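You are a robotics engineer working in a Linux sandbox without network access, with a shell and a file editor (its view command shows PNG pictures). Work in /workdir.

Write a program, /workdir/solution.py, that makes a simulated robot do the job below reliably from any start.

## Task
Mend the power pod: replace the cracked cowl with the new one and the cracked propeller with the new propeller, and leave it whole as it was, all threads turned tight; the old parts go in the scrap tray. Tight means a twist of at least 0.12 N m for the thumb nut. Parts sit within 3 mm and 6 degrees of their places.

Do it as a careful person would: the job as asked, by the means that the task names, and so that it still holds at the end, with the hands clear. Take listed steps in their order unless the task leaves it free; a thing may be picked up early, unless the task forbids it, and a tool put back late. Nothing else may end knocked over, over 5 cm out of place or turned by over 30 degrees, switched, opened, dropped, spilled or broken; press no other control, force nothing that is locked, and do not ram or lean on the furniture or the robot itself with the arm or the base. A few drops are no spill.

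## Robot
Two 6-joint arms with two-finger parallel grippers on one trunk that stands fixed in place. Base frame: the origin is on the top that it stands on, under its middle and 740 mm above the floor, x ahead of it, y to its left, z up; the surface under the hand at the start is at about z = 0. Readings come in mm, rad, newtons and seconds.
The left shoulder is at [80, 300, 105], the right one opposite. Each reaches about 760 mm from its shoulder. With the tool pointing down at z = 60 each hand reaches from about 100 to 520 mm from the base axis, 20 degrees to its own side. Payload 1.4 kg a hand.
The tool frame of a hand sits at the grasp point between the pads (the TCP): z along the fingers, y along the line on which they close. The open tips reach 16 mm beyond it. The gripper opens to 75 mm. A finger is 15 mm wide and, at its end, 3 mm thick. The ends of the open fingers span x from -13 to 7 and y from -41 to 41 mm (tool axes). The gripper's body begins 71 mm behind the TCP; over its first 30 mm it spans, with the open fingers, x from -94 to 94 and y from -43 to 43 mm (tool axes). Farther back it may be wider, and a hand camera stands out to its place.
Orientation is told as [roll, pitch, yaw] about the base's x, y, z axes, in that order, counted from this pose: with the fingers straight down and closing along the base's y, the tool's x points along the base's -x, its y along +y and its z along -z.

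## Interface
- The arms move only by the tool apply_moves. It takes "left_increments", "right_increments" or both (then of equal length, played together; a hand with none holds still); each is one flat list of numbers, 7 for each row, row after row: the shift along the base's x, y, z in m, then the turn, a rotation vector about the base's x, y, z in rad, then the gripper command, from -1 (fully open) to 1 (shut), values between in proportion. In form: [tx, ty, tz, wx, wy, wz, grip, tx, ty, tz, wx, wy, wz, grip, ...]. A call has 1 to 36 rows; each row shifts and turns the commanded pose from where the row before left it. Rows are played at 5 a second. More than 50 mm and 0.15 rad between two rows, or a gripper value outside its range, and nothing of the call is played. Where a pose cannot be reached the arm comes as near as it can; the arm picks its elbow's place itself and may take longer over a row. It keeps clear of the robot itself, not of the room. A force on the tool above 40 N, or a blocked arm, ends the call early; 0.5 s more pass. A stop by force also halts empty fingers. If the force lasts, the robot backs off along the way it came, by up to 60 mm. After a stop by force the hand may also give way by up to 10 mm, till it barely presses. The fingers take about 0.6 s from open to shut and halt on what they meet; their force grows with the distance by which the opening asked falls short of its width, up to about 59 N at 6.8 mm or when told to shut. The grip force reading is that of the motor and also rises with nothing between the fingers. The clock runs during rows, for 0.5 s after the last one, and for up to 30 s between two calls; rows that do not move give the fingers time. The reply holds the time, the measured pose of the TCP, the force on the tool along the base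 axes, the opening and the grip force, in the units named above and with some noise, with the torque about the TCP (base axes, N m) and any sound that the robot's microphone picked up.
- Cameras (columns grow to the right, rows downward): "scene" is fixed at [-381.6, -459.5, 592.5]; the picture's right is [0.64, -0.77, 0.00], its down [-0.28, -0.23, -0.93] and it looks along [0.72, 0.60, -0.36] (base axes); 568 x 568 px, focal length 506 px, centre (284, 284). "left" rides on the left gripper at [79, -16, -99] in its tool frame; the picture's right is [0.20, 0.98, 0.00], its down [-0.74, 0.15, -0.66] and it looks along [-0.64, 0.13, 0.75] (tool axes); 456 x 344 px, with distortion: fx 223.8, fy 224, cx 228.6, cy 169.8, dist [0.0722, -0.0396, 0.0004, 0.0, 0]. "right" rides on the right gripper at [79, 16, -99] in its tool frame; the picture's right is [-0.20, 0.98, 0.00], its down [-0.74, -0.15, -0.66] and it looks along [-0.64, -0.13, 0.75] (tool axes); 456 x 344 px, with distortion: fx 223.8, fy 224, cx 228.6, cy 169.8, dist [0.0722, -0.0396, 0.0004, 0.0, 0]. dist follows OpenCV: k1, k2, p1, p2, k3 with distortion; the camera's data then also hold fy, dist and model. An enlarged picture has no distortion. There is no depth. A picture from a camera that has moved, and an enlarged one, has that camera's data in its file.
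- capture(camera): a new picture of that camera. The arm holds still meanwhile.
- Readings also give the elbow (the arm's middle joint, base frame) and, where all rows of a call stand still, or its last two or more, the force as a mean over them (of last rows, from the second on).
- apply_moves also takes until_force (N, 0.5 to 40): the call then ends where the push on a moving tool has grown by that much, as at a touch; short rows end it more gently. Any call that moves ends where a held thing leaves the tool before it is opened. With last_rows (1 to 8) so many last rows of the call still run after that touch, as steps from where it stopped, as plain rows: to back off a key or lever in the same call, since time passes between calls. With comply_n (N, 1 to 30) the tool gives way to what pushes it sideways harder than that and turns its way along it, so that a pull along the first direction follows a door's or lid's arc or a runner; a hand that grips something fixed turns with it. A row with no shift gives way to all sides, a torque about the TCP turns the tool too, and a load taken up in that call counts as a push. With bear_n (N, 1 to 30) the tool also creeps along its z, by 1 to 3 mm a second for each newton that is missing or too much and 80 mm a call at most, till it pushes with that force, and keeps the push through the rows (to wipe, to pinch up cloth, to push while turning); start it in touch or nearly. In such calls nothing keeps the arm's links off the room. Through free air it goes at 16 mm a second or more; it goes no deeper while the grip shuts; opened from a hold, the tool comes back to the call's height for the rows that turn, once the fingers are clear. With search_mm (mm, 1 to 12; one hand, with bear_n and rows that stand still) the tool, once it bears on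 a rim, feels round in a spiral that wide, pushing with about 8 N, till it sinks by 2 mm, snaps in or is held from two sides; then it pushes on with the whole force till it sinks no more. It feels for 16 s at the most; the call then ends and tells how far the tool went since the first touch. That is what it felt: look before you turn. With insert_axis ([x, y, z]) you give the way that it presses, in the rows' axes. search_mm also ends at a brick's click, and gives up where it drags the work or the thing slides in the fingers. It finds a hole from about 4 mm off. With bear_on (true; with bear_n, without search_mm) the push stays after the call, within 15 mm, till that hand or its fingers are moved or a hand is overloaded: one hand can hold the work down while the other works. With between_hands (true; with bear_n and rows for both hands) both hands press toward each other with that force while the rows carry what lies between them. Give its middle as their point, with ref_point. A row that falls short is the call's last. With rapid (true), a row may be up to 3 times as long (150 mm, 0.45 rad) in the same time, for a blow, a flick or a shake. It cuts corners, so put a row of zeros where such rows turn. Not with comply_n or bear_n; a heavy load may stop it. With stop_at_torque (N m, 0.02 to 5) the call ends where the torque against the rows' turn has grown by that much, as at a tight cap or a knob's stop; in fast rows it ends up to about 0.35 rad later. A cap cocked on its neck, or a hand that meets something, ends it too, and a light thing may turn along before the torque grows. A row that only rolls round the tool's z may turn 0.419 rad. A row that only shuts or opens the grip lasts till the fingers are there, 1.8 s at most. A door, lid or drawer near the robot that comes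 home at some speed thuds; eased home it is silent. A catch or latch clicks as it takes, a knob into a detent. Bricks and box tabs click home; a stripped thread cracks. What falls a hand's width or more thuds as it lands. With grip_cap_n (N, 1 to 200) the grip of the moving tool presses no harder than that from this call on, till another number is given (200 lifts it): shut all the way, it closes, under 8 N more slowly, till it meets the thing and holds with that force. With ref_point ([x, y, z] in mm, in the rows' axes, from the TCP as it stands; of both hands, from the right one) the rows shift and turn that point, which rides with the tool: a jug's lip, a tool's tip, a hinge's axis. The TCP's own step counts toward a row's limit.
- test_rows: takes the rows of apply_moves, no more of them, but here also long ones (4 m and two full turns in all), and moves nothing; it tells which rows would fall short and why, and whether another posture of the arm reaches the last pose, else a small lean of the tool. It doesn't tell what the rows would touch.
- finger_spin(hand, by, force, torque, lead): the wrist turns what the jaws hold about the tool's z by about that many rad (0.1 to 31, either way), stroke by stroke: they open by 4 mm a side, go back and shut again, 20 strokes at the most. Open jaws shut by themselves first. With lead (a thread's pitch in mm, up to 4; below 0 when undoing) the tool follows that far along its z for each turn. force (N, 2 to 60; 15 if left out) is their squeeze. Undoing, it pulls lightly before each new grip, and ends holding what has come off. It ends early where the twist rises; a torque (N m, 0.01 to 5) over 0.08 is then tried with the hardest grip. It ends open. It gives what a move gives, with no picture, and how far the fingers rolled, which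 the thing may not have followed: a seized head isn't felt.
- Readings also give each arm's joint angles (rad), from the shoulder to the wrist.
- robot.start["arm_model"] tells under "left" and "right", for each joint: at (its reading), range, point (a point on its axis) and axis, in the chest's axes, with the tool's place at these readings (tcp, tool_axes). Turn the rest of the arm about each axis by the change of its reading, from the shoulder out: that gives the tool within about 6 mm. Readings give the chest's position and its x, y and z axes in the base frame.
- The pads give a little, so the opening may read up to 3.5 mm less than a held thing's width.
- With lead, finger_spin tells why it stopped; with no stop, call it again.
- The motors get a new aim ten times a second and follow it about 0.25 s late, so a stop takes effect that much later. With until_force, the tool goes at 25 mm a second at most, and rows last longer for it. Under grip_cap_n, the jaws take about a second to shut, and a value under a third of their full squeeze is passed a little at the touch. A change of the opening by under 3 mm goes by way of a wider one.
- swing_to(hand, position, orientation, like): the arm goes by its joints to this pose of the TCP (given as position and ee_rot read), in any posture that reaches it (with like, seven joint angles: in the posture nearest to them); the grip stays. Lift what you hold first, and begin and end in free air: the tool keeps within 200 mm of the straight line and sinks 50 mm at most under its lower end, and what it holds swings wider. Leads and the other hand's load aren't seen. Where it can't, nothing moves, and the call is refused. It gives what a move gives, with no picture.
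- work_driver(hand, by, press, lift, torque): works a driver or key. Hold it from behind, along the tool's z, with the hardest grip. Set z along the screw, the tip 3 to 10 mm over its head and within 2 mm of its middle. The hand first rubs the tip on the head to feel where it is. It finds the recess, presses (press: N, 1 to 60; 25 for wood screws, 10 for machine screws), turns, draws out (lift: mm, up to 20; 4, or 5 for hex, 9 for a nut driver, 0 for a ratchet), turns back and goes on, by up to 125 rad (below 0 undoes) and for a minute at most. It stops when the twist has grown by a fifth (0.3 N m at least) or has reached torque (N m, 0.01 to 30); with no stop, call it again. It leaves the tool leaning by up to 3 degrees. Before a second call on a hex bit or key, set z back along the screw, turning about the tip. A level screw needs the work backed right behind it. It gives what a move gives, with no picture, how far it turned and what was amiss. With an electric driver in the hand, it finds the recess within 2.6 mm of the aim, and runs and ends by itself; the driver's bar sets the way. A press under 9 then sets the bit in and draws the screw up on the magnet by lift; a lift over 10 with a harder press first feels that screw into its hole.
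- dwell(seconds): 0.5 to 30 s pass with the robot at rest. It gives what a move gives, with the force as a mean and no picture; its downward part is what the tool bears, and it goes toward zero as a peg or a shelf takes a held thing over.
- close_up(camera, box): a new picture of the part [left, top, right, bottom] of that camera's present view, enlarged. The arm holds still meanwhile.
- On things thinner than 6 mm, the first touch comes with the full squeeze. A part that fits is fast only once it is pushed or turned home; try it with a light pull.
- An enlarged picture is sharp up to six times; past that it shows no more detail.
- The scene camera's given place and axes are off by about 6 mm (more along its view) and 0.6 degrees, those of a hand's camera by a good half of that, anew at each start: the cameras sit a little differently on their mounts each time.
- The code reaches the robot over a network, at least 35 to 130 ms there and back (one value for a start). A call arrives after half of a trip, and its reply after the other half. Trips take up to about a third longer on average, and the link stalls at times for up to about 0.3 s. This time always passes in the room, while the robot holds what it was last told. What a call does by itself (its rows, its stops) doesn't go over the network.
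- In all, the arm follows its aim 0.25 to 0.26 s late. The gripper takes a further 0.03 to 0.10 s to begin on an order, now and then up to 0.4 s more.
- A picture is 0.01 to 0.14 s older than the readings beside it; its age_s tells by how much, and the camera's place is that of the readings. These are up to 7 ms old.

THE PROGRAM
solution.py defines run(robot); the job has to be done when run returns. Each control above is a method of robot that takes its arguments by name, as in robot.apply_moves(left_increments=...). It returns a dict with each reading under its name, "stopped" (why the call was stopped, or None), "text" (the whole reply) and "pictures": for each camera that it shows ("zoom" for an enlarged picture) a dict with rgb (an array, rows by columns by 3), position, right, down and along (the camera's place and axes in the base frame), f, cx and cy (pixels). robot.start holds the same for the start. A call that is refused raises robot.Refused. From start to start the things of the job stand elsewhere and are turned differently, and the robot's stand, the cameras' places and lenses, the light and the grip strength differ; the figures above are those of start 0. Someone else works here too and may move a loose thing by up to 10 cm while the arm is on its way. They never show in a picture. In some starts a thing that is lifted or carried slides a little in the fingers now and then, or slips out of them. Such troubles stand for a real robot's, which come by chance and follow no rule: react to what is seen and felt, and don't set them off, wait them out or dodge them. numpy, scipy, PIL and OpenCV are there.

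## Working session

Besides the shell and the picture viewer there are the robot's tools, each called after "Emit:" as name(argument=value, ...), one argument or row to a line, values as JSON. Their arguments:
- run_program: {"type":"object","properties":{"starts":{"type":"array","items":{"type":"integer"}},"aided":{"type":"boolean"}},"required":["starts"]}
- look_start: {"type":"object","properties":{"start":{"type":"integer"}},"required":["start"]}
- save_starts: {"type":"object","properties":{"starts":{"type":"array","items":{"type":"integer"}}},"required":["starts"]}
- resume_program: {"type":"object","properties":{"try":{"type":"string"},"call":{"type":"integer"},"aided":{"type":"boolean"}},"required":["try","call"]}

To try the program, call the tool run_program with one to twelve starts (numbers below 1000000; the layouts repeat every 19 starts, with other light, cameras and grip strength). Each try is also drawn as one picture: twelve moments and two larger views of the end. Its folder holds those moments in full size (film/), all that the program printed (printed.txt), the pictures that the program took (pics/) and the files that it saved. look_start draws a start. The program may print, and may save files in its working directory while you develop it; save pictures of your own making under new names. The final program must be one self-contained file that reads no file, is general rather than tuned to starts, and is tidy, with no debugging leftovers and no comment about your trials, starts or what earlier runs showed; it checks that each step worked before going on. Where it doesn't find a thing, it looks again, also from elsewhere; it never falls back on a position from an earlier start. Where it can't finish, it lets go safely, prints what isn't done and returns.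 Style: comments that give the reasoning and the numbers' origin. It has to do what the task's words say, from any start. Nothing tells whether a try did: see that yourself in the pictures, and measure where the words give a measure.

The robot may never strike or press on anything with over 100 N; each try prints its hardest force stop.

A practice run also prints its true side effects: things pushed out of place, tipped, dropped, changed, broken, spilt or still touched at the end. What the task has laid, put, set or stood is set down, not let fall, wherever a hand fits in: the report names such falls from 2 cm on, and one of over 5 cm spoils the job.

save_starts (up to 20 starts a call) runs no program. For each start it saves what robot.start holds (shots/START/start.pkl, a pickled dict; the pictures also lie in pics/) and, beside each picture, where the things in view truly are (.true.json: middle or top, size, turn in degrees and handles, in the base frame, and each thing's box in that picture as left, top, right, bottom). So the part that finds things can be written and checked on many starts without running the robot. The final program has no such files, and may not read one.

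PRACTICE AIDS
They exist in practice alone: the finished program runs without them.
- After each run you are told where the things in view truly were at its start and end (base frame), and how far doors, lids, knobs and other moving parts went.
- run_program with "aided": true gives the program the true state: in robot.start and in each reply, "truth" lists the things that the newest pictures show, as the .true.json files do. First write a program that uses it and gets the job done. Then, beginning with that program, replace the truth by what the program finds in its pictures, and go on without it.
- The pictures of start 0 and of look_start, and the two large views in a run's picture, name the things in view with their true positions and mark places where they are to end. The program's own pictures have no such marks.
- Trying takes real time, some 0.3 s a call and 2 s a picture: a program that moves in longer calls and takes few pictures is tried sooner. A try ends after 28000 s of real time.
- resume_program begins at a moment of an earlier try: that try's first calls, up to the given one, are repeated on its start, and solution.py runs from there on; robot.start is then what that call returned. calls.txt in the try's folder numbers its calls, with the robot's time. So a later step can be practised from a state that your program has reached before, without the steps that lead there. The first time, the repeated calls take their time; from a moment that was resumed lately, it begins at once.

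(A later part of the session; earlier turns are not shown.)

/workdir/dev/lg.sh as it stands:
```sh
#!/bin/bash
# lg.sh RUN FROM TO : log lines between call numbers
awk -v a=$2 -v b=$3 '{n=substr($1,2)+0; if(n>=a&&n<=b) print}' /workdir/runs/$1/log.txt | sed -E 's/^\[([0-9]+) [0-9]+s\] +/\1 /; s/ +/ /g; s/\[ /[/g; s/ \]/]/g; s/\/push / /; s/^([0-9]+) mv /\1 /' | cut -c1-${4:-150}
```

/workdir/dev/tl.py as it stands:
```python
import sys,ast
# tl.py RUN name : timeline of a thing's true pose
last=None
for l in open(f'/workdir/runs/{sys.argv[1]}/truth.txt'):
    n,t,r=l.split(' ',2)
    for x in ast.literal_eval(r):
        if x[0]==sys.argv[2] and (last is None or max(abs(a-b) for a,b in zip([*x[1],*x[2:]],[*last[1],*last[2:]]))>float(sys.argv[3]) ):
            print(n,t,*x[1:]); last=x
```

```bash
cd /workdir; python3 dev/tl.py 032_start9 'spinner cone' 0.5 | awk '$1>365 && $5+0<130 && $3~/\[36/' ; python3 dev/tl.py 032_start9 'new propeller' 0.5 | tail -3;  python3 dev/tl.py 032_start9 'spinner backplate' 0.5 | tail -3; dev/lg.sh 032_start9 421 427;  dev/lg.sh 032_start9 520 528 200; echo; dev/lg.sh 032_start1 343 402 | grep "put_on\|TROUB\|grasp\|find_sh"; python3 dev/tl.py 032_start1 'spinner cone' 0.5 | awk '$1>345 && $5+0<134 && $3~/\[36/'; python3 dev/tl.py 032_start1 'cracked propeller' 1.5 | head -4
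```

```text
372 623.1 [366.0, 303.0, 126.0] -91.0 2
373 624.5 [365.0, 303.0, 124.0] -91.0 1
376 634.2 [364.0, 303.0, 124.0] -91.0 1
423 674.4 [366.0, 303.0, 127.0] -91.0 2
424 675.9 [366.0, 303.0, 124.0] -91.0 1
474 725.9 [366.0, 301.0, 125.0] -91.0 1
475 727.4 [366.0, 301.0, 124.0] -91.0 1
477 733.8 [365.0, 301.0, 124.0] -91.0 1
525 777.0 [366.0, 303.0, 126.0] -91.0 2
526 778.5 [367.0, 305.0, 124.0] -91.0 0
428 688.1 [367.0, 305.0, 103.0] -90.0 0
475 727.4 [367.0, 305.0, 103.0] -90.0 1
479 739.6 [367.0, 305.0, 103.0] -90.0 0
428 688.1 [367.0, 306.0, 95.0] -90.0 0
475 727.4 [367.0, 306.0, 95.0] -90.0 1
479 739.6 [367.0, 305.0, 95.0] -90.0 0
421 put_on/find_shaft 2 [364.3 305.3 157.8] [-0.9 -6.7 1.2] F [0. -0.1 0.2] Tz 0.0 gap 43.5 
422 find_shaft/press 18 [364.5 304.8 145.2] [-0.9 -6.5 0.9] F [1.3 0. -0.2] Tz -0.01 gap 43.5 
423 put_on 6 [364.9 304. 129.] [-1. -6.2 0.9] F [1.6 0.6 0.] Tz -0.04 gap 43.5 
424 put_on/press 4 [364.9 304. 125.8] [-1. -7.1 0.9] F [4.5 0.7 6.] Tz -0.05 gap 43.5 
425 put_on/press 13 [364.8 304.7 125.8] [-1. -7.9 1.1] F [1. -0.4 7.7] Tz -0.01 gap 43.5 
426 put_on/press 13 [364.7 304.7 126.2] [-1. -8.3 1.1] F [1.2 -0.3 10.7] Tz 0.0 gap 43.5 
427 put_on/press 13 [364.1 304.6 125.6] [-1. -8.6 1.2] F [0.7 -1. 11.4] Tz 0.02 gap 43.5 
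427 TROUBLE the cone does not go home
427 RECOVER
520 fit 69 hold 0.87/57 [367.8 305.9 145.7] [1. -3.7 0.1] d [0.7 0.7 -0.4]
520 grasp [1.7 0.1 27.6] [-0.7 6.5 1.6] room [367.8 305.9 145.7] [1. -3.7 0.1] TRUE [366.0, 305.0] z[144.0, 197.0] yaw -90.0 tilt 3
521 fit 70 pod 0.84/250 [367.6 305.6 0.2] [0. -0.1 -0.3] d [0.3 0.1 0.2]
522 find_shaft/move 4 [366.9 304.9 158.3] [-0.8 -7. 1.6] F [-1.8 -0.1 0.1] Tz 0.02 gap 43.6 
523 put_on/find_shaft 2 [366.6 305.4 158.4] [-0.7 -6.5 1.] F [-0.3 -0.5 -0.6] Tz 0.02 gap 43.6 
524 find_shaft/press 18 [365.8 304.2 145.8] [-1.2 -5.9 0.8] F [1.9 -0.5 1.4] Tz -0.03 gap 43.6 
525 put_on 6 [365.2 304.8 129.2] [-1.2 -5.7 0.9] F [1.3 0.5 0.7] Tz -0.02 gap 43.6 
526 put_on/press 4 [366.5 306.3 126.7] [-0.9 -6.6 1.] F [2.5 0.3 6.9] Tz -0.02 gap 43.6 {'heard': 'snap'}
527 put_on/release 3 [366.7 306.3 127.2] [-0.9 -6.7 1.] F [-2.9 -0.4 -0.5] Tz -0.03 gap 43.6 
528 put_on/release/grip 1 [366.7 306.1 127.2] [-1. -6.7 0.9] F [-0.8 -1. -0.2] Tz 0.0 gap 57.6 

346 grasp [-0.2 0.4 26.9] [0.5 0.1 60.8] room [272. 154.4 118.1] [-1.3 0.6 -95.9] TRUE [270.0, 154.0] z[115.0, 167.0] yaw 175.0 tilt 2
366 put_on/travel 23 [365.5 303.6 171.2] [0.8 0.7 -107.4] F [-0.5 0. 0.] Tz -0.03 gap 42.9 
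367 grasp [-1.4 0.7 26.5] [1.2 -0.3 -107.5] room [365.4 301.8 144.8] [-0.8 -1.4 0.] TRUE [363.0, 304.0] z[143.0, 195.0] yaw 90.0 tilt 2
369 find_shaft/move 4 [367.9 303.3 156.7] [-1.2 0.4 -108.4] F [-2.2 0.5 -1.4] Tz 0.0 gap 42.9 
370 put_on/find_shaft 2 [368.9 303.3 155.9] [-0.6 0.8 -108.5] F [1.6 0. 0.2] Tz 0.01 gap 42.9 
371 find_shaft/press 18 [367.7 306.2 146.2] [-0.6 1.2 -108.7] F [-0.2 -0.7 -0.4] Tz -0.03 gap 42.9 
372 put_on 6 [368.6 305.5 130.1] [-0.5 1.2 -108.7] F [3.3 0.1 2.5] Tz -0.02 gap 42.9 
373 put_on/press 4 [369.3 305.4 125.6] [-0.4 1.3 -108.7] F [2.9 0.4 5.7] Tz -0.03 gap 42.9 
374 put_on/press 13 [368.3 305.5 124.7] [0.7 1.8 -108.5] F [0.7 -0.2 8.9] Tz -0.03 gap 42.9 
375 put_on/press 13 [368.6 305.5 124.3] [0.9 1.8 -108.4] F [-0.3 0.2 10.5] Tz -0.01 gap 42.9 
376 put_on/press 13 [368.8 306.4 124.7] [1.4 2. -108.1] F [-1. -1.8 12.8] Tz -0.04 gap 42.9 
376 TROUBLE the cone does not go home
381 grasp [-1.1 0.5 26.4] [0.7 -0.2 -108.] room [272.2 152.8 118.5] [0.4 -0.3 72.9] TRUE [270.0, 154.0] z[116.0, 168.0] yaw 162.0 tilt 1
394 put_on/travel 18 [367.5 303.7 173.2] [0.4 0.1 -108.2] F [-2.8 0. -1.1] Tz 0.02 gap 41.9 
395 grasp [-1.3 0. 28.8] [-1. 0.7 -107.1] room [366.3 302.4 145.] [1. 0.1 -1.1] TRUE [365.0, 304.0] z[144.0, 194.0] yaw 88.0 tilt 0
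397 find_shaft/move 4 [366.7 305. 159.6] [0.5 -0.7 -107.8] F [1. -0.6 0.8] Tz -0.01 gap 41.9 
398 put_on/find_shaft 2 [368.3 304.4 159.7] [1.1 -0.7 -107.9] F [1.1 0.7 0.3] Tz 0.0 gap 41.9 
399 find_shaft/press 18 [367.7 304.5 148.] [0.9 -1.2 -108.2] F [1.7 -0.2 1.3] Tz -0.02 gap 41.9 
400 put_on 6 [369.5 304.5 132.] [1.3 -1.1 -108.] F [1.8 -1. 1.] Tz -0.02 gap 41.9 
401 put_on/press 4 [369.2 304.9 128.3] [1.6 -0.9 -108.] F [3.7 -1.5 6.7] Tz 0.01 gap 41.9 {'heard': 'snap'}
402 put_on/release 3 [369.3 305.4 128.8] [1.6 -0.9 -108.] F [1.8 -2.4 2.5] Tz 0.0 gap 41.9 
372 610.3 [366.0, 308.0, 128.0] 89.0 2
373 611.7 [366.0, 308.0, 124.0] 89.0 2
374 614.9 [366.0, 308.0, 124.0] 89.0 3
400 662.0 [367.0, 306.0, 127.0] 89.0 1
401 663.4 [367.0, 306.0, 124.0] 89.0 1
403 665.6 [367.0, 305.0, 124.0] 89.0 0
1 0 [367.0, 305.0, 103.0] -90.0 0
108 174.3 [366.0, 305.0, 103.0] -95.0 1
126 198.7 [368.0, 306.0, 136.0] -95.0 0
127 203.1 [408.0, 195.0, 182.0] 156.0 3
```

```bash
cd /workdir; dev/lg.sh 032_start15 90 97; echo; dev/lg.sh 032_start1 103 109; for r in runs/03[12]_start*; do echo $r $(python3 dev/tl.py ${r#runs/} 'cracked propeller' 1.5 | head -2 | tail -1) / $(python3 dev/tl.py ${r#runs/} 'new propeller' 1.5 | awk '$5+0==103' | tr '\n' ' '); done
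```

```text
90 fit 18 ex left thumb nut 0.84/88 [245.5 201.9 -0.9] [0.2 -0. -44.1] d [-0.1 1.3 -0.5]
90 -> [245.5 201.9 -0.9] [0. 0. -44.1] TRUE [242.0, 201.0] z[0.0, 11.0] yaw -110.0 tilt 0
90 STEP 2 washer on the table real 224
91 PLAN washer on the table [318.2 57.4 124.8] [0. 0. 36.8]
92 fetch/travel 16 [318.8 57. 159.2] [-0.7 -0.3 36.6] F [-1.6 0.5 1.6] Tz -0.08 gap 38.9 
93 fit 19 pod 0.82/298 [316.9 56.9 -0.6] [0.2 0.1 0.3] d [-1.3 -0.5 -0.6]
94 fetch/move 5 [318. 58.2 128.3] [0.6 -0.1 37.] F [0.6 0.6 -0.5] Tz -0.04 gap 38.9 
95 fetch/move 2 [319. 57.1 123.3] [0.2 0. 36.9] F [0.6 0.1 -0.4] Tz 0.06 gap 38.9 
96 fetch/grip 1 [319.5 56.3 123.] [-0.2 -0.1 37.] F [1.5 -0.7 0.1] Tz -0.04 gap 21.5 
97 fetch/lift 7 [318.8 57.1 151.3] [-0.7 -0.2 37.] F [-0.8 1.4 -0.8] Tz 0.02 gap 21.5 

103 PLAN washer on the table [367.6 302.9 124.8] [0. 0. 40.6]
104 fetch/travel 14 [368.7 301.3 158.6] [-0.7 -0.6 40.8] F [-1. -0.5 0.4] Tz 0.0 gap 39.1 
105 fit 23 pod 0.82/304 [366.1 302.7 -0.1] [0.1 0.2 -0.7] d [-1.5 -0.2 -0.1]
106 fetch/move 5 [365.1 301.9 131.7] [0.3 0.8 40.6] F [0.6 -0.2 0.5] Tz 0.0 gap 39.1 
107 fetch/move 3 [369.3 303.6 123.8] [0.1 -0.3 40.4] F [0.3 -0.7 0.8] Tz 0.02 gap 39.1 
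108 fetch/grip 1 [369.1 303.6 122.7] [0.1 -0.3 40.4] F [1.1 -0.8 1.2] Tz -0.02 gap 21.8 
109 fetch/lift 7 [369.7 302.9 149.7] [-0.2 -0.7 40.4] F [-1.1 -1. -0.5] Tz 0.01 gap 21.8 
runs/031_start0 136 243.7 [368.0, 306.0, 136.0] -150.0 0 / 246 410.1 [367.0, 305.0, 103.0] -90.0 2 248 412.2 [368.0, 305.0, 103.0] -90.0 0
runs/031_start11 133 204.0 [318.0, 56.0, 142.0] -90.0 1 / 242 372.9 [316.0, 55.0, 103.0] -90.0 1
runs/031_start2 122 197.0 [368.0, 304.0, 139.0] -90.0 1 / 244 404.0 [367.0, 305.0, 103.0] -89.0 3 245 405.6 [367.0, 305.0, 103.0] -89.0 0
runs/031_start3 122 190.9 [370.0, 305.0, 138.0] -90.0 1 / 233 366.9 [367.0, 305.0, 103.0] -90.0 1
runs/032_start1 108 174.3 [366.0, 305.0, 103.0] -95.0 1 / 229 362.1 [367.0, 305.0, 103.0] -90.0 2 231 364.4 [367.0, 305.0, 103.0] -90.0 0 374 614.9 [367.0, 304.0, 103.0] -90.0 2 377 624.0 [367.0, 305.0, 103.0] -90.0 0
runs/032_start15 96 165.1 [317.0, 54.0, 103.0] -127.0 0 /
runs/032_start16 130 220.5 [318.0, 55.0, 103.0] -92.0 0 / 238 401.0 [316.0, 55.0, 103.0] 89.0 2 240 403.2 [317.0, 55.0, 103.0] 89.0 0
runs/032_start17 129 213.7 [317.0, 56.0, 103.0] -87.0 0 / 234 399.9 [317.0, 55.0, 103.0] 90.0 2 237 403.7 [317.0, 55.0, 103.0] 90.0 0
runs/032_start18 132 215.0 [318.0, 57.0, 142.0] -90.0 1 / 239 389.3 [316.0, 55.0, 103.0] -90.0 2 241 391.5 [317.0, 55.0, 103.0] -90.0 0
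runs/032_start4 118 187.7 [367.0, 305.0, 137.0] -90.0 0 / 217 346.1 [367.0, 305.0, 103.0] -90.0 1
runs/032_start6 118 196.2 [368.0, 305.0, 138.0] -90.0 0 /
runs/032_start7 129 208.2 [366.0, 305.0, 136.0] -60.0 0 / 228 373.6 [367.0, 304.0, 103.0] -90.0 1
runs/032_start8 139 223.7 [365.0, 305.0, 136.0] -89.0 0 / 233 382.6 [367.0, 305.0, 103.0] -90.0 3 235 384.7 [367.0, 305.0, 103.0] -90.0 0
runs/032_start9 120 204.1 [367.0, 305.0, 103.0] -90.0 2 / 243 398.4 [367.0, 305.0, 103.0] -91.0 1
```

```bash
cd /workdir/dev; wc -l src/*.py; cat src/10_geometry.py src/20_bodies.py src/25_parts.py
```

```text
  107 src/10_geometry.py
  288 src/20_bodies.py
   14 src/25_parts.py
  222 src/30_vision.py
  268 src/40_arm.py
  240 src/50_bench.py
  417 src/60_job.py
 1556 total
from collections import namedtuple
from itertools import product

import cv2
import numpy as np
from scipy.ndimage import gaussian_filter1d
from scipy.optimize import least_squares

X, Y, Z = np.eye(3)
DEG = np.pi / 180


class Trouble(Exception):
    """A step did not work; the text says which."""


# ---------------------------------------------------------------- geometry
# Lengths are in mm, angles in rad, and a pose is a 4 x 4 matrix.

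def rotation(vector):
    return cv2.Rodrigues(np.asarray(vector, float))[0]


def rotvec(matrix):
    """The rotation vector of a matrix, exact for tiny turns too."""
    skew = np.array([matrix[2, 1] - matrix[1, 2], matrix[0, 2] - matrix[2, 0], matrix[1, 0] - matrix[0, 1]]) / 2
    sine, cosine = np.linalg.norm(skew), (np.trace(matrix[:3, :3]) - 1) / 2
    if cosine < -0.9:
        return cv2.Rodrigues(np.ascontiguousarray(matrix[:3, :3]))[0].ravel()
    return skew * (np.arctan2(sine, cosine) / sine if sine > 1e-12 else 1)


def frame(place=(0, 0, 0), axes=np.eye(3)):
    pose = np.eye(4)
    pose[:3, :3], pose[:3, 3] = axes, place
    return pose


def frame_of(place, columns):
    """A pose from axes that were rounded for printing."""
    u, _, v = np.linalg.svd(np.array(columns, float).T)
    return frame(place, u @ v)


def upright(place, yaw=0.0):
    return frame(place, rotation(yaw * Z))


def about(point, vector, shift=(0, 0, 0)):
    """The motion that turns by a rotation vector round a point, then shifts."""
    axes = rotation(vector)
    return frame(point - axes @ point + shift, axes)


def inverse(pose):
    return frame(-pose[:3, 3] @ pose[:3, :3], pose[:3, :3].T)


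def carry(pose, points):
    return np.asarray(points, float) @ pose[:3, :3].T + pose[:3, 3]


def difference(to, since):
    """Shift and rotation vector, along the outer axes, from one pose to another."""
    return np.r_[to[:3, 3] - since[:3, 3], rotvec(to[:3, :3] @ since[:3, :3].T)]


def stepped(pose, step):
    return frame(pose[:3, 3] + step[:3], rotation(step[3:]) @ pose[:3, :3])


def norm(vectors):
    return np.linalg.norm(vectors, axis=-1)


def unit(vectors):
    return vectors / (norm(vectors)[..., None] + 1e-12)


def heading(angle):
    return np.stack([np.cos(angle), np.sin(angle), np.zeros_like(angle)], -1)


def bearing(vector):
    return np.arctan2(vector[1], vector[0])


def wrap(angle, period=2 * np.pi):
    return (angle + period / 2) % period - period / 2


def yaw_of(pose):
    """The bearing of a body's x, or the bearing that a hand faces."""
    return bearing(np.cross(pose[:3, 1], Z))


def lifted(pose, height):
    return frame(height * Z) @ pose


def tilt_of(pose):
    return np.arccos(np.clip(pose[2, 2], -1, 1))


def tool_axes(yaw, lean):
    """Fingers down, leaning toward the bearing yaw about the line on which they close."""
    return rotation(yaw * Z) @ rotation(-lean * Y) @ np.diag([-1.0, 1.0, -1.0])


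# ------------------------------------------------------------------ bodies
# A body tells which of its edges to look for and which points lie inside it (to
# reckon what it hides). An edge point is a row of 12: place, tangent, outward
# direction and cue. The cue is the direction in log(R, G, B) in which the colour
# changes from outside to inside; logarithms make it blind to exposure and colour
# cast. A cue of zeros takes any edge.

ANY = np.zeros(3)
BRIGHTER = np.ones(3) / np.sqrt(3)
DARKER = -BRIGHTER
BLUER = np.array([-0.5, 0.0, 0.85])
REDDER = np.array([0.6, -0.7, -0.3])
YELLOWER = np.array([0.35, 0.35, -0.85])
ORANGER = np.array([0.7, -0.1, -0.7])
GREENER = np.array([-0.85, 0.45, 0.25])
WHITER = np.array([0.0, 0.3, 0.95])


def edge_rows(places, tangents, outward, cue):
    return np.hstack(np.broadcast_arrays(np.atleast_2d(places), tangents, outward, cue))


def line(start, end, outward, cue, count):
    start, end = np.array(start, float), np.array(end, float)
    return edge_rows(np.linspace(start, end, count), unit(end - start), np.array(outward, float), cue)


def ring(centre, radius, cue, count, inward=False):
    out = heading(np.arange(count) * 2 * np.pi / count)
    return edge_rows(np.array(centre) + radius * out, np.cross(Z, out), -out if inward else out, cue)


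def box_distance(points, half, top):
    return np.maximum((abs(points[..., :2]) - half).max(-1), points[..., 2] - top)


class Turned:
    """A body of revolution round its z, with its foot at z = 0."""

    period = 0.0                # the turn after which it looks the same again; 0 for any turn

    def __init__(self, profile, cue, bore=0.0):
        self.cue, self.bore = cue, bore
        self.levels, self.radii = np.array(profile, float).T
        self.height, self.width = self.levels[-1], 2 * self.radii.max()
        self.low, self.high = np.array([-self.width / 2, -self.width / 2, 0]), np.array([self.width / 2, self.width / 2, self.height])

    def radius_at(self, level):
        return np.interp(level, self.levels, self.radii)

    def inside(self, points, margin):
        z = points[..., 2]
        return (z > -margin) & (z < self.height + margin) & (norm(points[..., :2]) < self.radius_at(z) + margin)

    def distance(self, points):
        return np.maximum(norm(points[..., :2]) - self.width / 2, points[..., 2] - self.height)

    def edges(self, eye):
        return np.vstack([self.flanks(eye), self.end(eye, 0.0, -1), self.end(eye, self.height, 1)])

    def end(self, eye, level, side):
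        """The rim of the foot (side -1) or of the top (side 1), and the bore in it."""
        rim = ring(Z * level, self.radius_at(level), self.cue, 48)
        sight = unit(eye - rim[:, :3])
        face_seen = side * sight[:, 2] > 0
        wall_seen = (sight * self.wall_normals(rim[:, 6:9], level)).sum(1) > 0
        # Between two faces of the same part only the shading tells an edge.
        rim[face_seen & wall_seen, 9:] = ANY
        rim[~face_seen & wall_seen, 6:9] = side * Z
        rim = rim[face_seen | wall_seen]
        return np.vstack([rim, ring(Z * level, self.bore / 2, ANY, 24)]) if self.bore and face_seen.all() else rim

    def slope_at(self, level):
        low, high = np.maximum(level - 0.3, 0), np.minimum(level + 0.3, self.height)
        return (self.radius_at(high) - self.radius_at(low)) / (high - low)

    def wall_normals(self, outward, level):
        return unit(outward - np.multiply.outer(self.slope_at(level), Z))

    def flanks(self, eye):
        """The two lines along which the sight grazes the wall."""
        levels = np.linspace(0, self.height, int(np.clip(self.height / 2, 5, 26)) + 2)[1:-1]
        radii, slopes = self.radius_at(levels), self.slope_at(levels)
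        cosine = (radii + slopes * (eye[2] - levels)) / max(norm(eye[:2]), 1e-6)
        rows = []
        for side in (-1, 1):
            out = heading(bearing(eye) + side * np.arccos(np.clip(cosine, -1, 1)))
            places = radii[:, None] * out + levels[:, None] * Z
            normals = self.wall_normals(out, levels)
            rows.append(edge_rows(places, np.cross(normals, unit(eye - places)), normals, self.cue)[abs(cosine) < 0.97])
        return np.vstack(rows)


class Cone(Turned):
    """Half an ellipsoid, with a notch for each blade in its foot, along its y."""
    period = np.pi
    NOTCH, NOTCH_TOP = 30 * DEG, 10.0

    def __init__(self):
        super().__init__([(50 * np.sin(a), 23.1 * np.cos(a)) for a in np.linspace(0, 1.52, 20)], WHITER)

    def edges(self, eye):
        rows = np.vstack([self.flanks(eye), self.end(eye, 0.0, -1)])
        cut = (rows[:, 2] < self.NOTCH_TOP) & (abs(unit(rows[:, :2])[:, 1]) > np.cos(self.NOTCH))
        return np.vstack([rows[~cut], self.notches(eye)])

    def notches(self, eye):
        rows = []
        for middle in (np.pi / 2, -np.pi / 2):
            out = heading(middle + np.linspace(-0.85, 0.85, 12) * self.NOTCH)
            rows.append(edge_rows(out * self.radius_at(self.NOTCH_TOP) + Z * self.NOTCH_TOP, np.cross(Z, out), -Z, BRIGHTER))
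            for side in (-1, 1):
                out = heading(middle + side * self.NOTCH)
                rows.append(line(out * self.radius_at(1) + Z, out * self.radius_at(9) + 9 * Z, side * np.cross(out, Z), BRIGHTER, 9))
        rows = np.vstack(rows)
        return rows[(unit(rows[:, :2]) * unit(eye - rows[:, :3])[:, :2]).sum(1) > 0.08]


class Propeller(Turned):
    """A hub with two twisted blades along its y."""
    period = np.pi
    STATIONS = np.array([8.0, 22.0, 34.0, 46.0, 58.0, 70.0, 82.0, 92.0, 98.0])
    HALF_WIDTHS = np.array([3.8, 5.15, 6.85, 9.0, 9.3, 8.65, 6.75, 4.55, 1.5])
    RISES = np.array([2.3, 3.0, 3.3, 3.35, 2.95, 2.05, 1.25, 0.7, 0.1])     # of one edge; the other drops as much

    def __init__(self, cue):
        super().__init__([(0, 9), (9, 9)], cue, bore=6.5)
        self.low, self.high = np.array([-9.3, -98.0, 0.0]), np.array([9.3, 98.0, 9.0])

    def blade(self, along, across):
        """The point of a blade at that y; across runs from -1 at one edge to 1 at the other."""
        width, rise = (np.interp(abs(along), self.STATIONS, values) for values in (self.HALF_WIDTHS, self.RISES))
        return np.stack([across * width, along, self.height / 2 - np.sign(along) * across * rise], -1)

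    def inside(self, points, margin):
        width = np.interp(abs(points[..., 1]), self.STATIONS, self.HALF_WIDTHS)
        level = self.blade(points[..., 1], points[..., 0] / width)[..., 2]
        return super().inside(points, margin) | ((abs(points[..., 0]) < width + margin) & (abs(points[..., 2] - level) < 0.7)
                                                 & (abs(points[..., 1]) < self.high[1]))

    def distance(self, points):
        return box_distance(points, self.high[:2], self.height)

    def edges(self, eye):
        along = np.r_[-96:-11:3.0, 12:97:3.0]
        return np.vstack([super().edges(eye)] + [
            edge_rows(self.blade(along, side), unit(self.blade(along + 0.5, side) - self.blade(along - 0.5, side)),
                      unit(self.blade(along, side) - self.blade(along, 0)), self.cue) for side in (-1, 1)])


def box_outline(eye, half, foot, top, cue, count, corner=4.0):
    """The outline of an upright box: the foot of each side that faces the eye, the top of the others."""
    rows = []
    for out in (X, -X, Y, -Y):
        along = np.cross(Z, out)
        depth, span = abs(out[:2]) @ half, (abs(along[:2]) @ half - corner) * along
        faces = eye @ out > depth
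        middle = out * depth + Z * (foot if faces else top)
        rows.append(line(middle - span, middle + span, -Z if faces else out, cue, count))
    return np.vstack(rows)


class Tray:
    """The scrap tray, with its long side along its y."""
    period, height, FLOOR = np.pi, 30.0, 4.0
    low, high = np.array([-75.0, -125.0, 0.0]), np.array([75.0, 125.0, 30.0])

    def inside(self, points, margin):
        return np.zeros(points.shape[:-1], bool)

    def distance(self, points):
        """From its wall, which is 3 mm thick."""
        return np.maximum(abs((abs(points[..., :2]) - self.high[:2] + 1.5).max(-1)) - 1.5, points[..., 2] - self.height)

    def edges(self, eye):
        return box_outline(eye, self.high[:2], 0.0, self.height, GREENER, 30, corner=18.0)


class Stand:
    """The pod's stand: a dark board with four screws, and on two cheeks a pale plate."""
    period = np.pi
    BOARD, BOARD_TOP = np.array([54.8, 74.8]), 12.0
    PLATE, PLATE_FOOT, PLATE_TOP = np.array([38.0, 40.0]), 32.0, 36.0
    SCREWS, SCREW_RADIUS = np.array([43.0, 63.0, 13.0]), 4.0
    low, high = np.r_[-BOARD, 0], np.r_[BOARD, PLATE_TOP]

    def inside(self, points, margin):
        z = points[..., 2]
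        return (z > 14) & (z < self.PLATE_TOP + margin) & (abs(points[..., :2]) < self.PLATE + margin).all(-1)

    def distance(self, points):
        return np.minimum(box_distance(points, self.BOARD, self.BOARD_TOP), box_distance(points, self.PLATE, self.PLATE_TOP))

    def edges(self, eye):
        return np.vstack([*(ring(self.SCREWS * (a, b, 1), self.SCREW_RADIUS, BLUER, 12) for a in (-1, 1) for b in (-1, 1)),
                          box_outline(eye, self.PLATE, self.PLATE_FOOT, self.PLATE_TOP, BRIGHTER, 22),
                          box_outline(eye, self.BOARD, 0.0, self.BOARD_TOP, DARKER, 10)])


class Fingers:
    """Both fingers in the tool frame, as their outlines show in the hand's own camera."""
    NEAR, TIP = 5.85, 15.3                                  # the side toward the camera; the flat end
    LEVELS = np.array([-70.0, -40.0, -12.2, TIP])
    THICKNESS = np.array([32.0, 18.5, 7.15, 2.3])
    FAR = np.array([-71.6, -48.8, -27.7, -6.8])             # the sloping side

    def __init__(self, gap):
        self.gap = gap
        self.low = np.array([self.FAR[0], -gap / 2 - self.THICKNESS[0], self.LEVELS[0]])
        self.high = np.array([self.NEAR, gap / 2 + self.THICKNESS[0], self.TIP])

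    def inside(self, points, margin):
        x, z = points[..., 0], points[..., 2]
        depth = abs(points[..., 1]) - self.gap / 2
        return ((z < self.TIP + margin) & (x < self.NEAR + margin) & (x > np.interp(z, self.LEVELS, self.FAR) - margin)
                & (depth > -margin) & (depth < np.interp(z, self.LEVELS, self.THICKNESS) + margin))

    def edges(self, eye):
        rows = []
        for side in (-1, 1):
            def near(z):
                return self.NEAR, side * (self.gap / 2 + np.interp(z, self.LEVELS, self.THICKNESS)), z

            def far(z):
                return np.interp(z, self.LEVELS, self.FAR), side * self.gap / 2, z

            pad = side * self.gap / 2
            rows += [line(near(12), near(-9), side * Y, DARKER, 14), line(near(-15), near(-35), side * Y, DARKER, 8),
                     line(far(13), far(-12), -X, DARKER, 14),
                     line((-4.5, pad, self.TIP), (3.5, pad, self.TIP), Z, DARKER, 6)]
        return np.vstack(rows)

    def hull(self):
        """Points on the underside of the whole hand: fingers, the plate they slide on, and the camera."""
        fingers = [(x, side * (self.gap / 2 + np.interp(z, self.LEVELS, self.THICKNESS) * depth), z)
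                   for z in np.linspace(self.LEVELS[0], self.TIP, 10) for side in (-1, 1) for depth in (0, 1)
                   for x in np.linspace(np.interp(z, self.LEVELS, self.FAR), self.NEAR, 5)]
        plate = product(np.linspace(-94, 50, 16), np.linspace(-1, 1, 15) * (self.gap / 2 + 35), [-68])
        camera = product(np.linspace(60, 100, 5), np.linspace(-36, 36, 8), [-79])
        return np.array([*fingers, *plate, *camera])


class Group:
    """Bodies that keep their places to each other, taken as one."""
    period = np.pi

    def __init__(self, members):
        self.members = members
        corners = np.vstack([corners_of(body, pose) for body, pose in members])
        self.low, self.high = corners.min(0), corners.max(0)

    def edges(self, eye):
        return np.vstack([placed_edges(pose, body.edges(carry(inverse(pose), eye))) for body, pose in self.members])


def placed_edges(pose, rows):
    axes = pose[:3, :3].T
    return np.hstack([carry(pose, rows[:, :3]), rows[:, 3:6] @ axes, rows[:, 6:9] @ axes, rows[:, 9:]])


def centre_of(body, pose):
    return carry(pose, (body.low + body.high) / 2)


def corners_of(body, pose, margin=0.0):
    return carry(pose, list(product(*zip(body.low - margin, body.high + margin))))


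def distance_to(body, pose, points):
    """How far the nearest of the points is beside the upright body or above it."""
    return body.distance(carry(inverse(pose), points)).min()


def hides(body, pose, points, eye, margin):
    """Which of the points the body hides from the eye: their sight lines are sampled inside its box."""
    if isinstance(body, Group):
        return np.any([hides(member, pose @ place, points, eye, margin) for member, place in body.members], 0)
    local, eye = carry(inverse(pose), points), carry(inverse(pose), eye)
    sight = unit(eye - local)
    crossings = (np.array([body.low - 1, body.high + 1])[:, None] - local) / (sight + 1e-9)
    first = np.maximum(crossings.min(0).max(1), 0.8 + 2 * max(margin, 0))
    last = np.minimum(crossings.max(0).min(1), norm(eye - local) - 20)
    hidden = last > first
    along = np.linspace(first[hidden], last[hidden], 40).T
    hidden[hidden] = body.inside(local[hidden, None] + along[..., None] * sight[hidden, None], margin).any(1)
    return hidden


# The parts, as measured in close-ups; heights are over the table.
STAND, TRAY, CONE = Stand(), Tray(), Cone()
COWL_PROFILE = [(0, 28.4), (26, 28.4), (35, 27.5), (41, 26.5), (46, 25.1), (51, 23.5)]
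OLD_COWL, NEW_COWL = Turned(COWL_PROFILE, REDDER, bore=24.7), Turned(COWL_PROFILE, YELLOWER, bore=24.7)
OLD_PROPELLER, NEW_PROPELLER = Propeller(ANY), Propeller(ORANGER)
BACKPLATE = Turned([(0, 23), (8, 23)], DARKER, bore=6.5)
WASHER = Turned([(0, 11.5), (6, 11.45)], ANY, bore=6.6)
NUT = Turned([(0, 10.55), (10.4, 10.55), (11.1, 10.03)], YELLOWER, bore=6.3)
SHAFT_TIP = 128.2
MOTOR = [(Turned([(0, 14.6), (22, 14.6)], BLUER), frame(56 * Z))]
SHAFT = [(Turned([(0, 8), (12, 8)], ANY), frame(78 * Z)),
         (Turned([(0, 2.95), (36.2, 2.95), (37.2, 2)], ANY), frame(91 * Z))]
```

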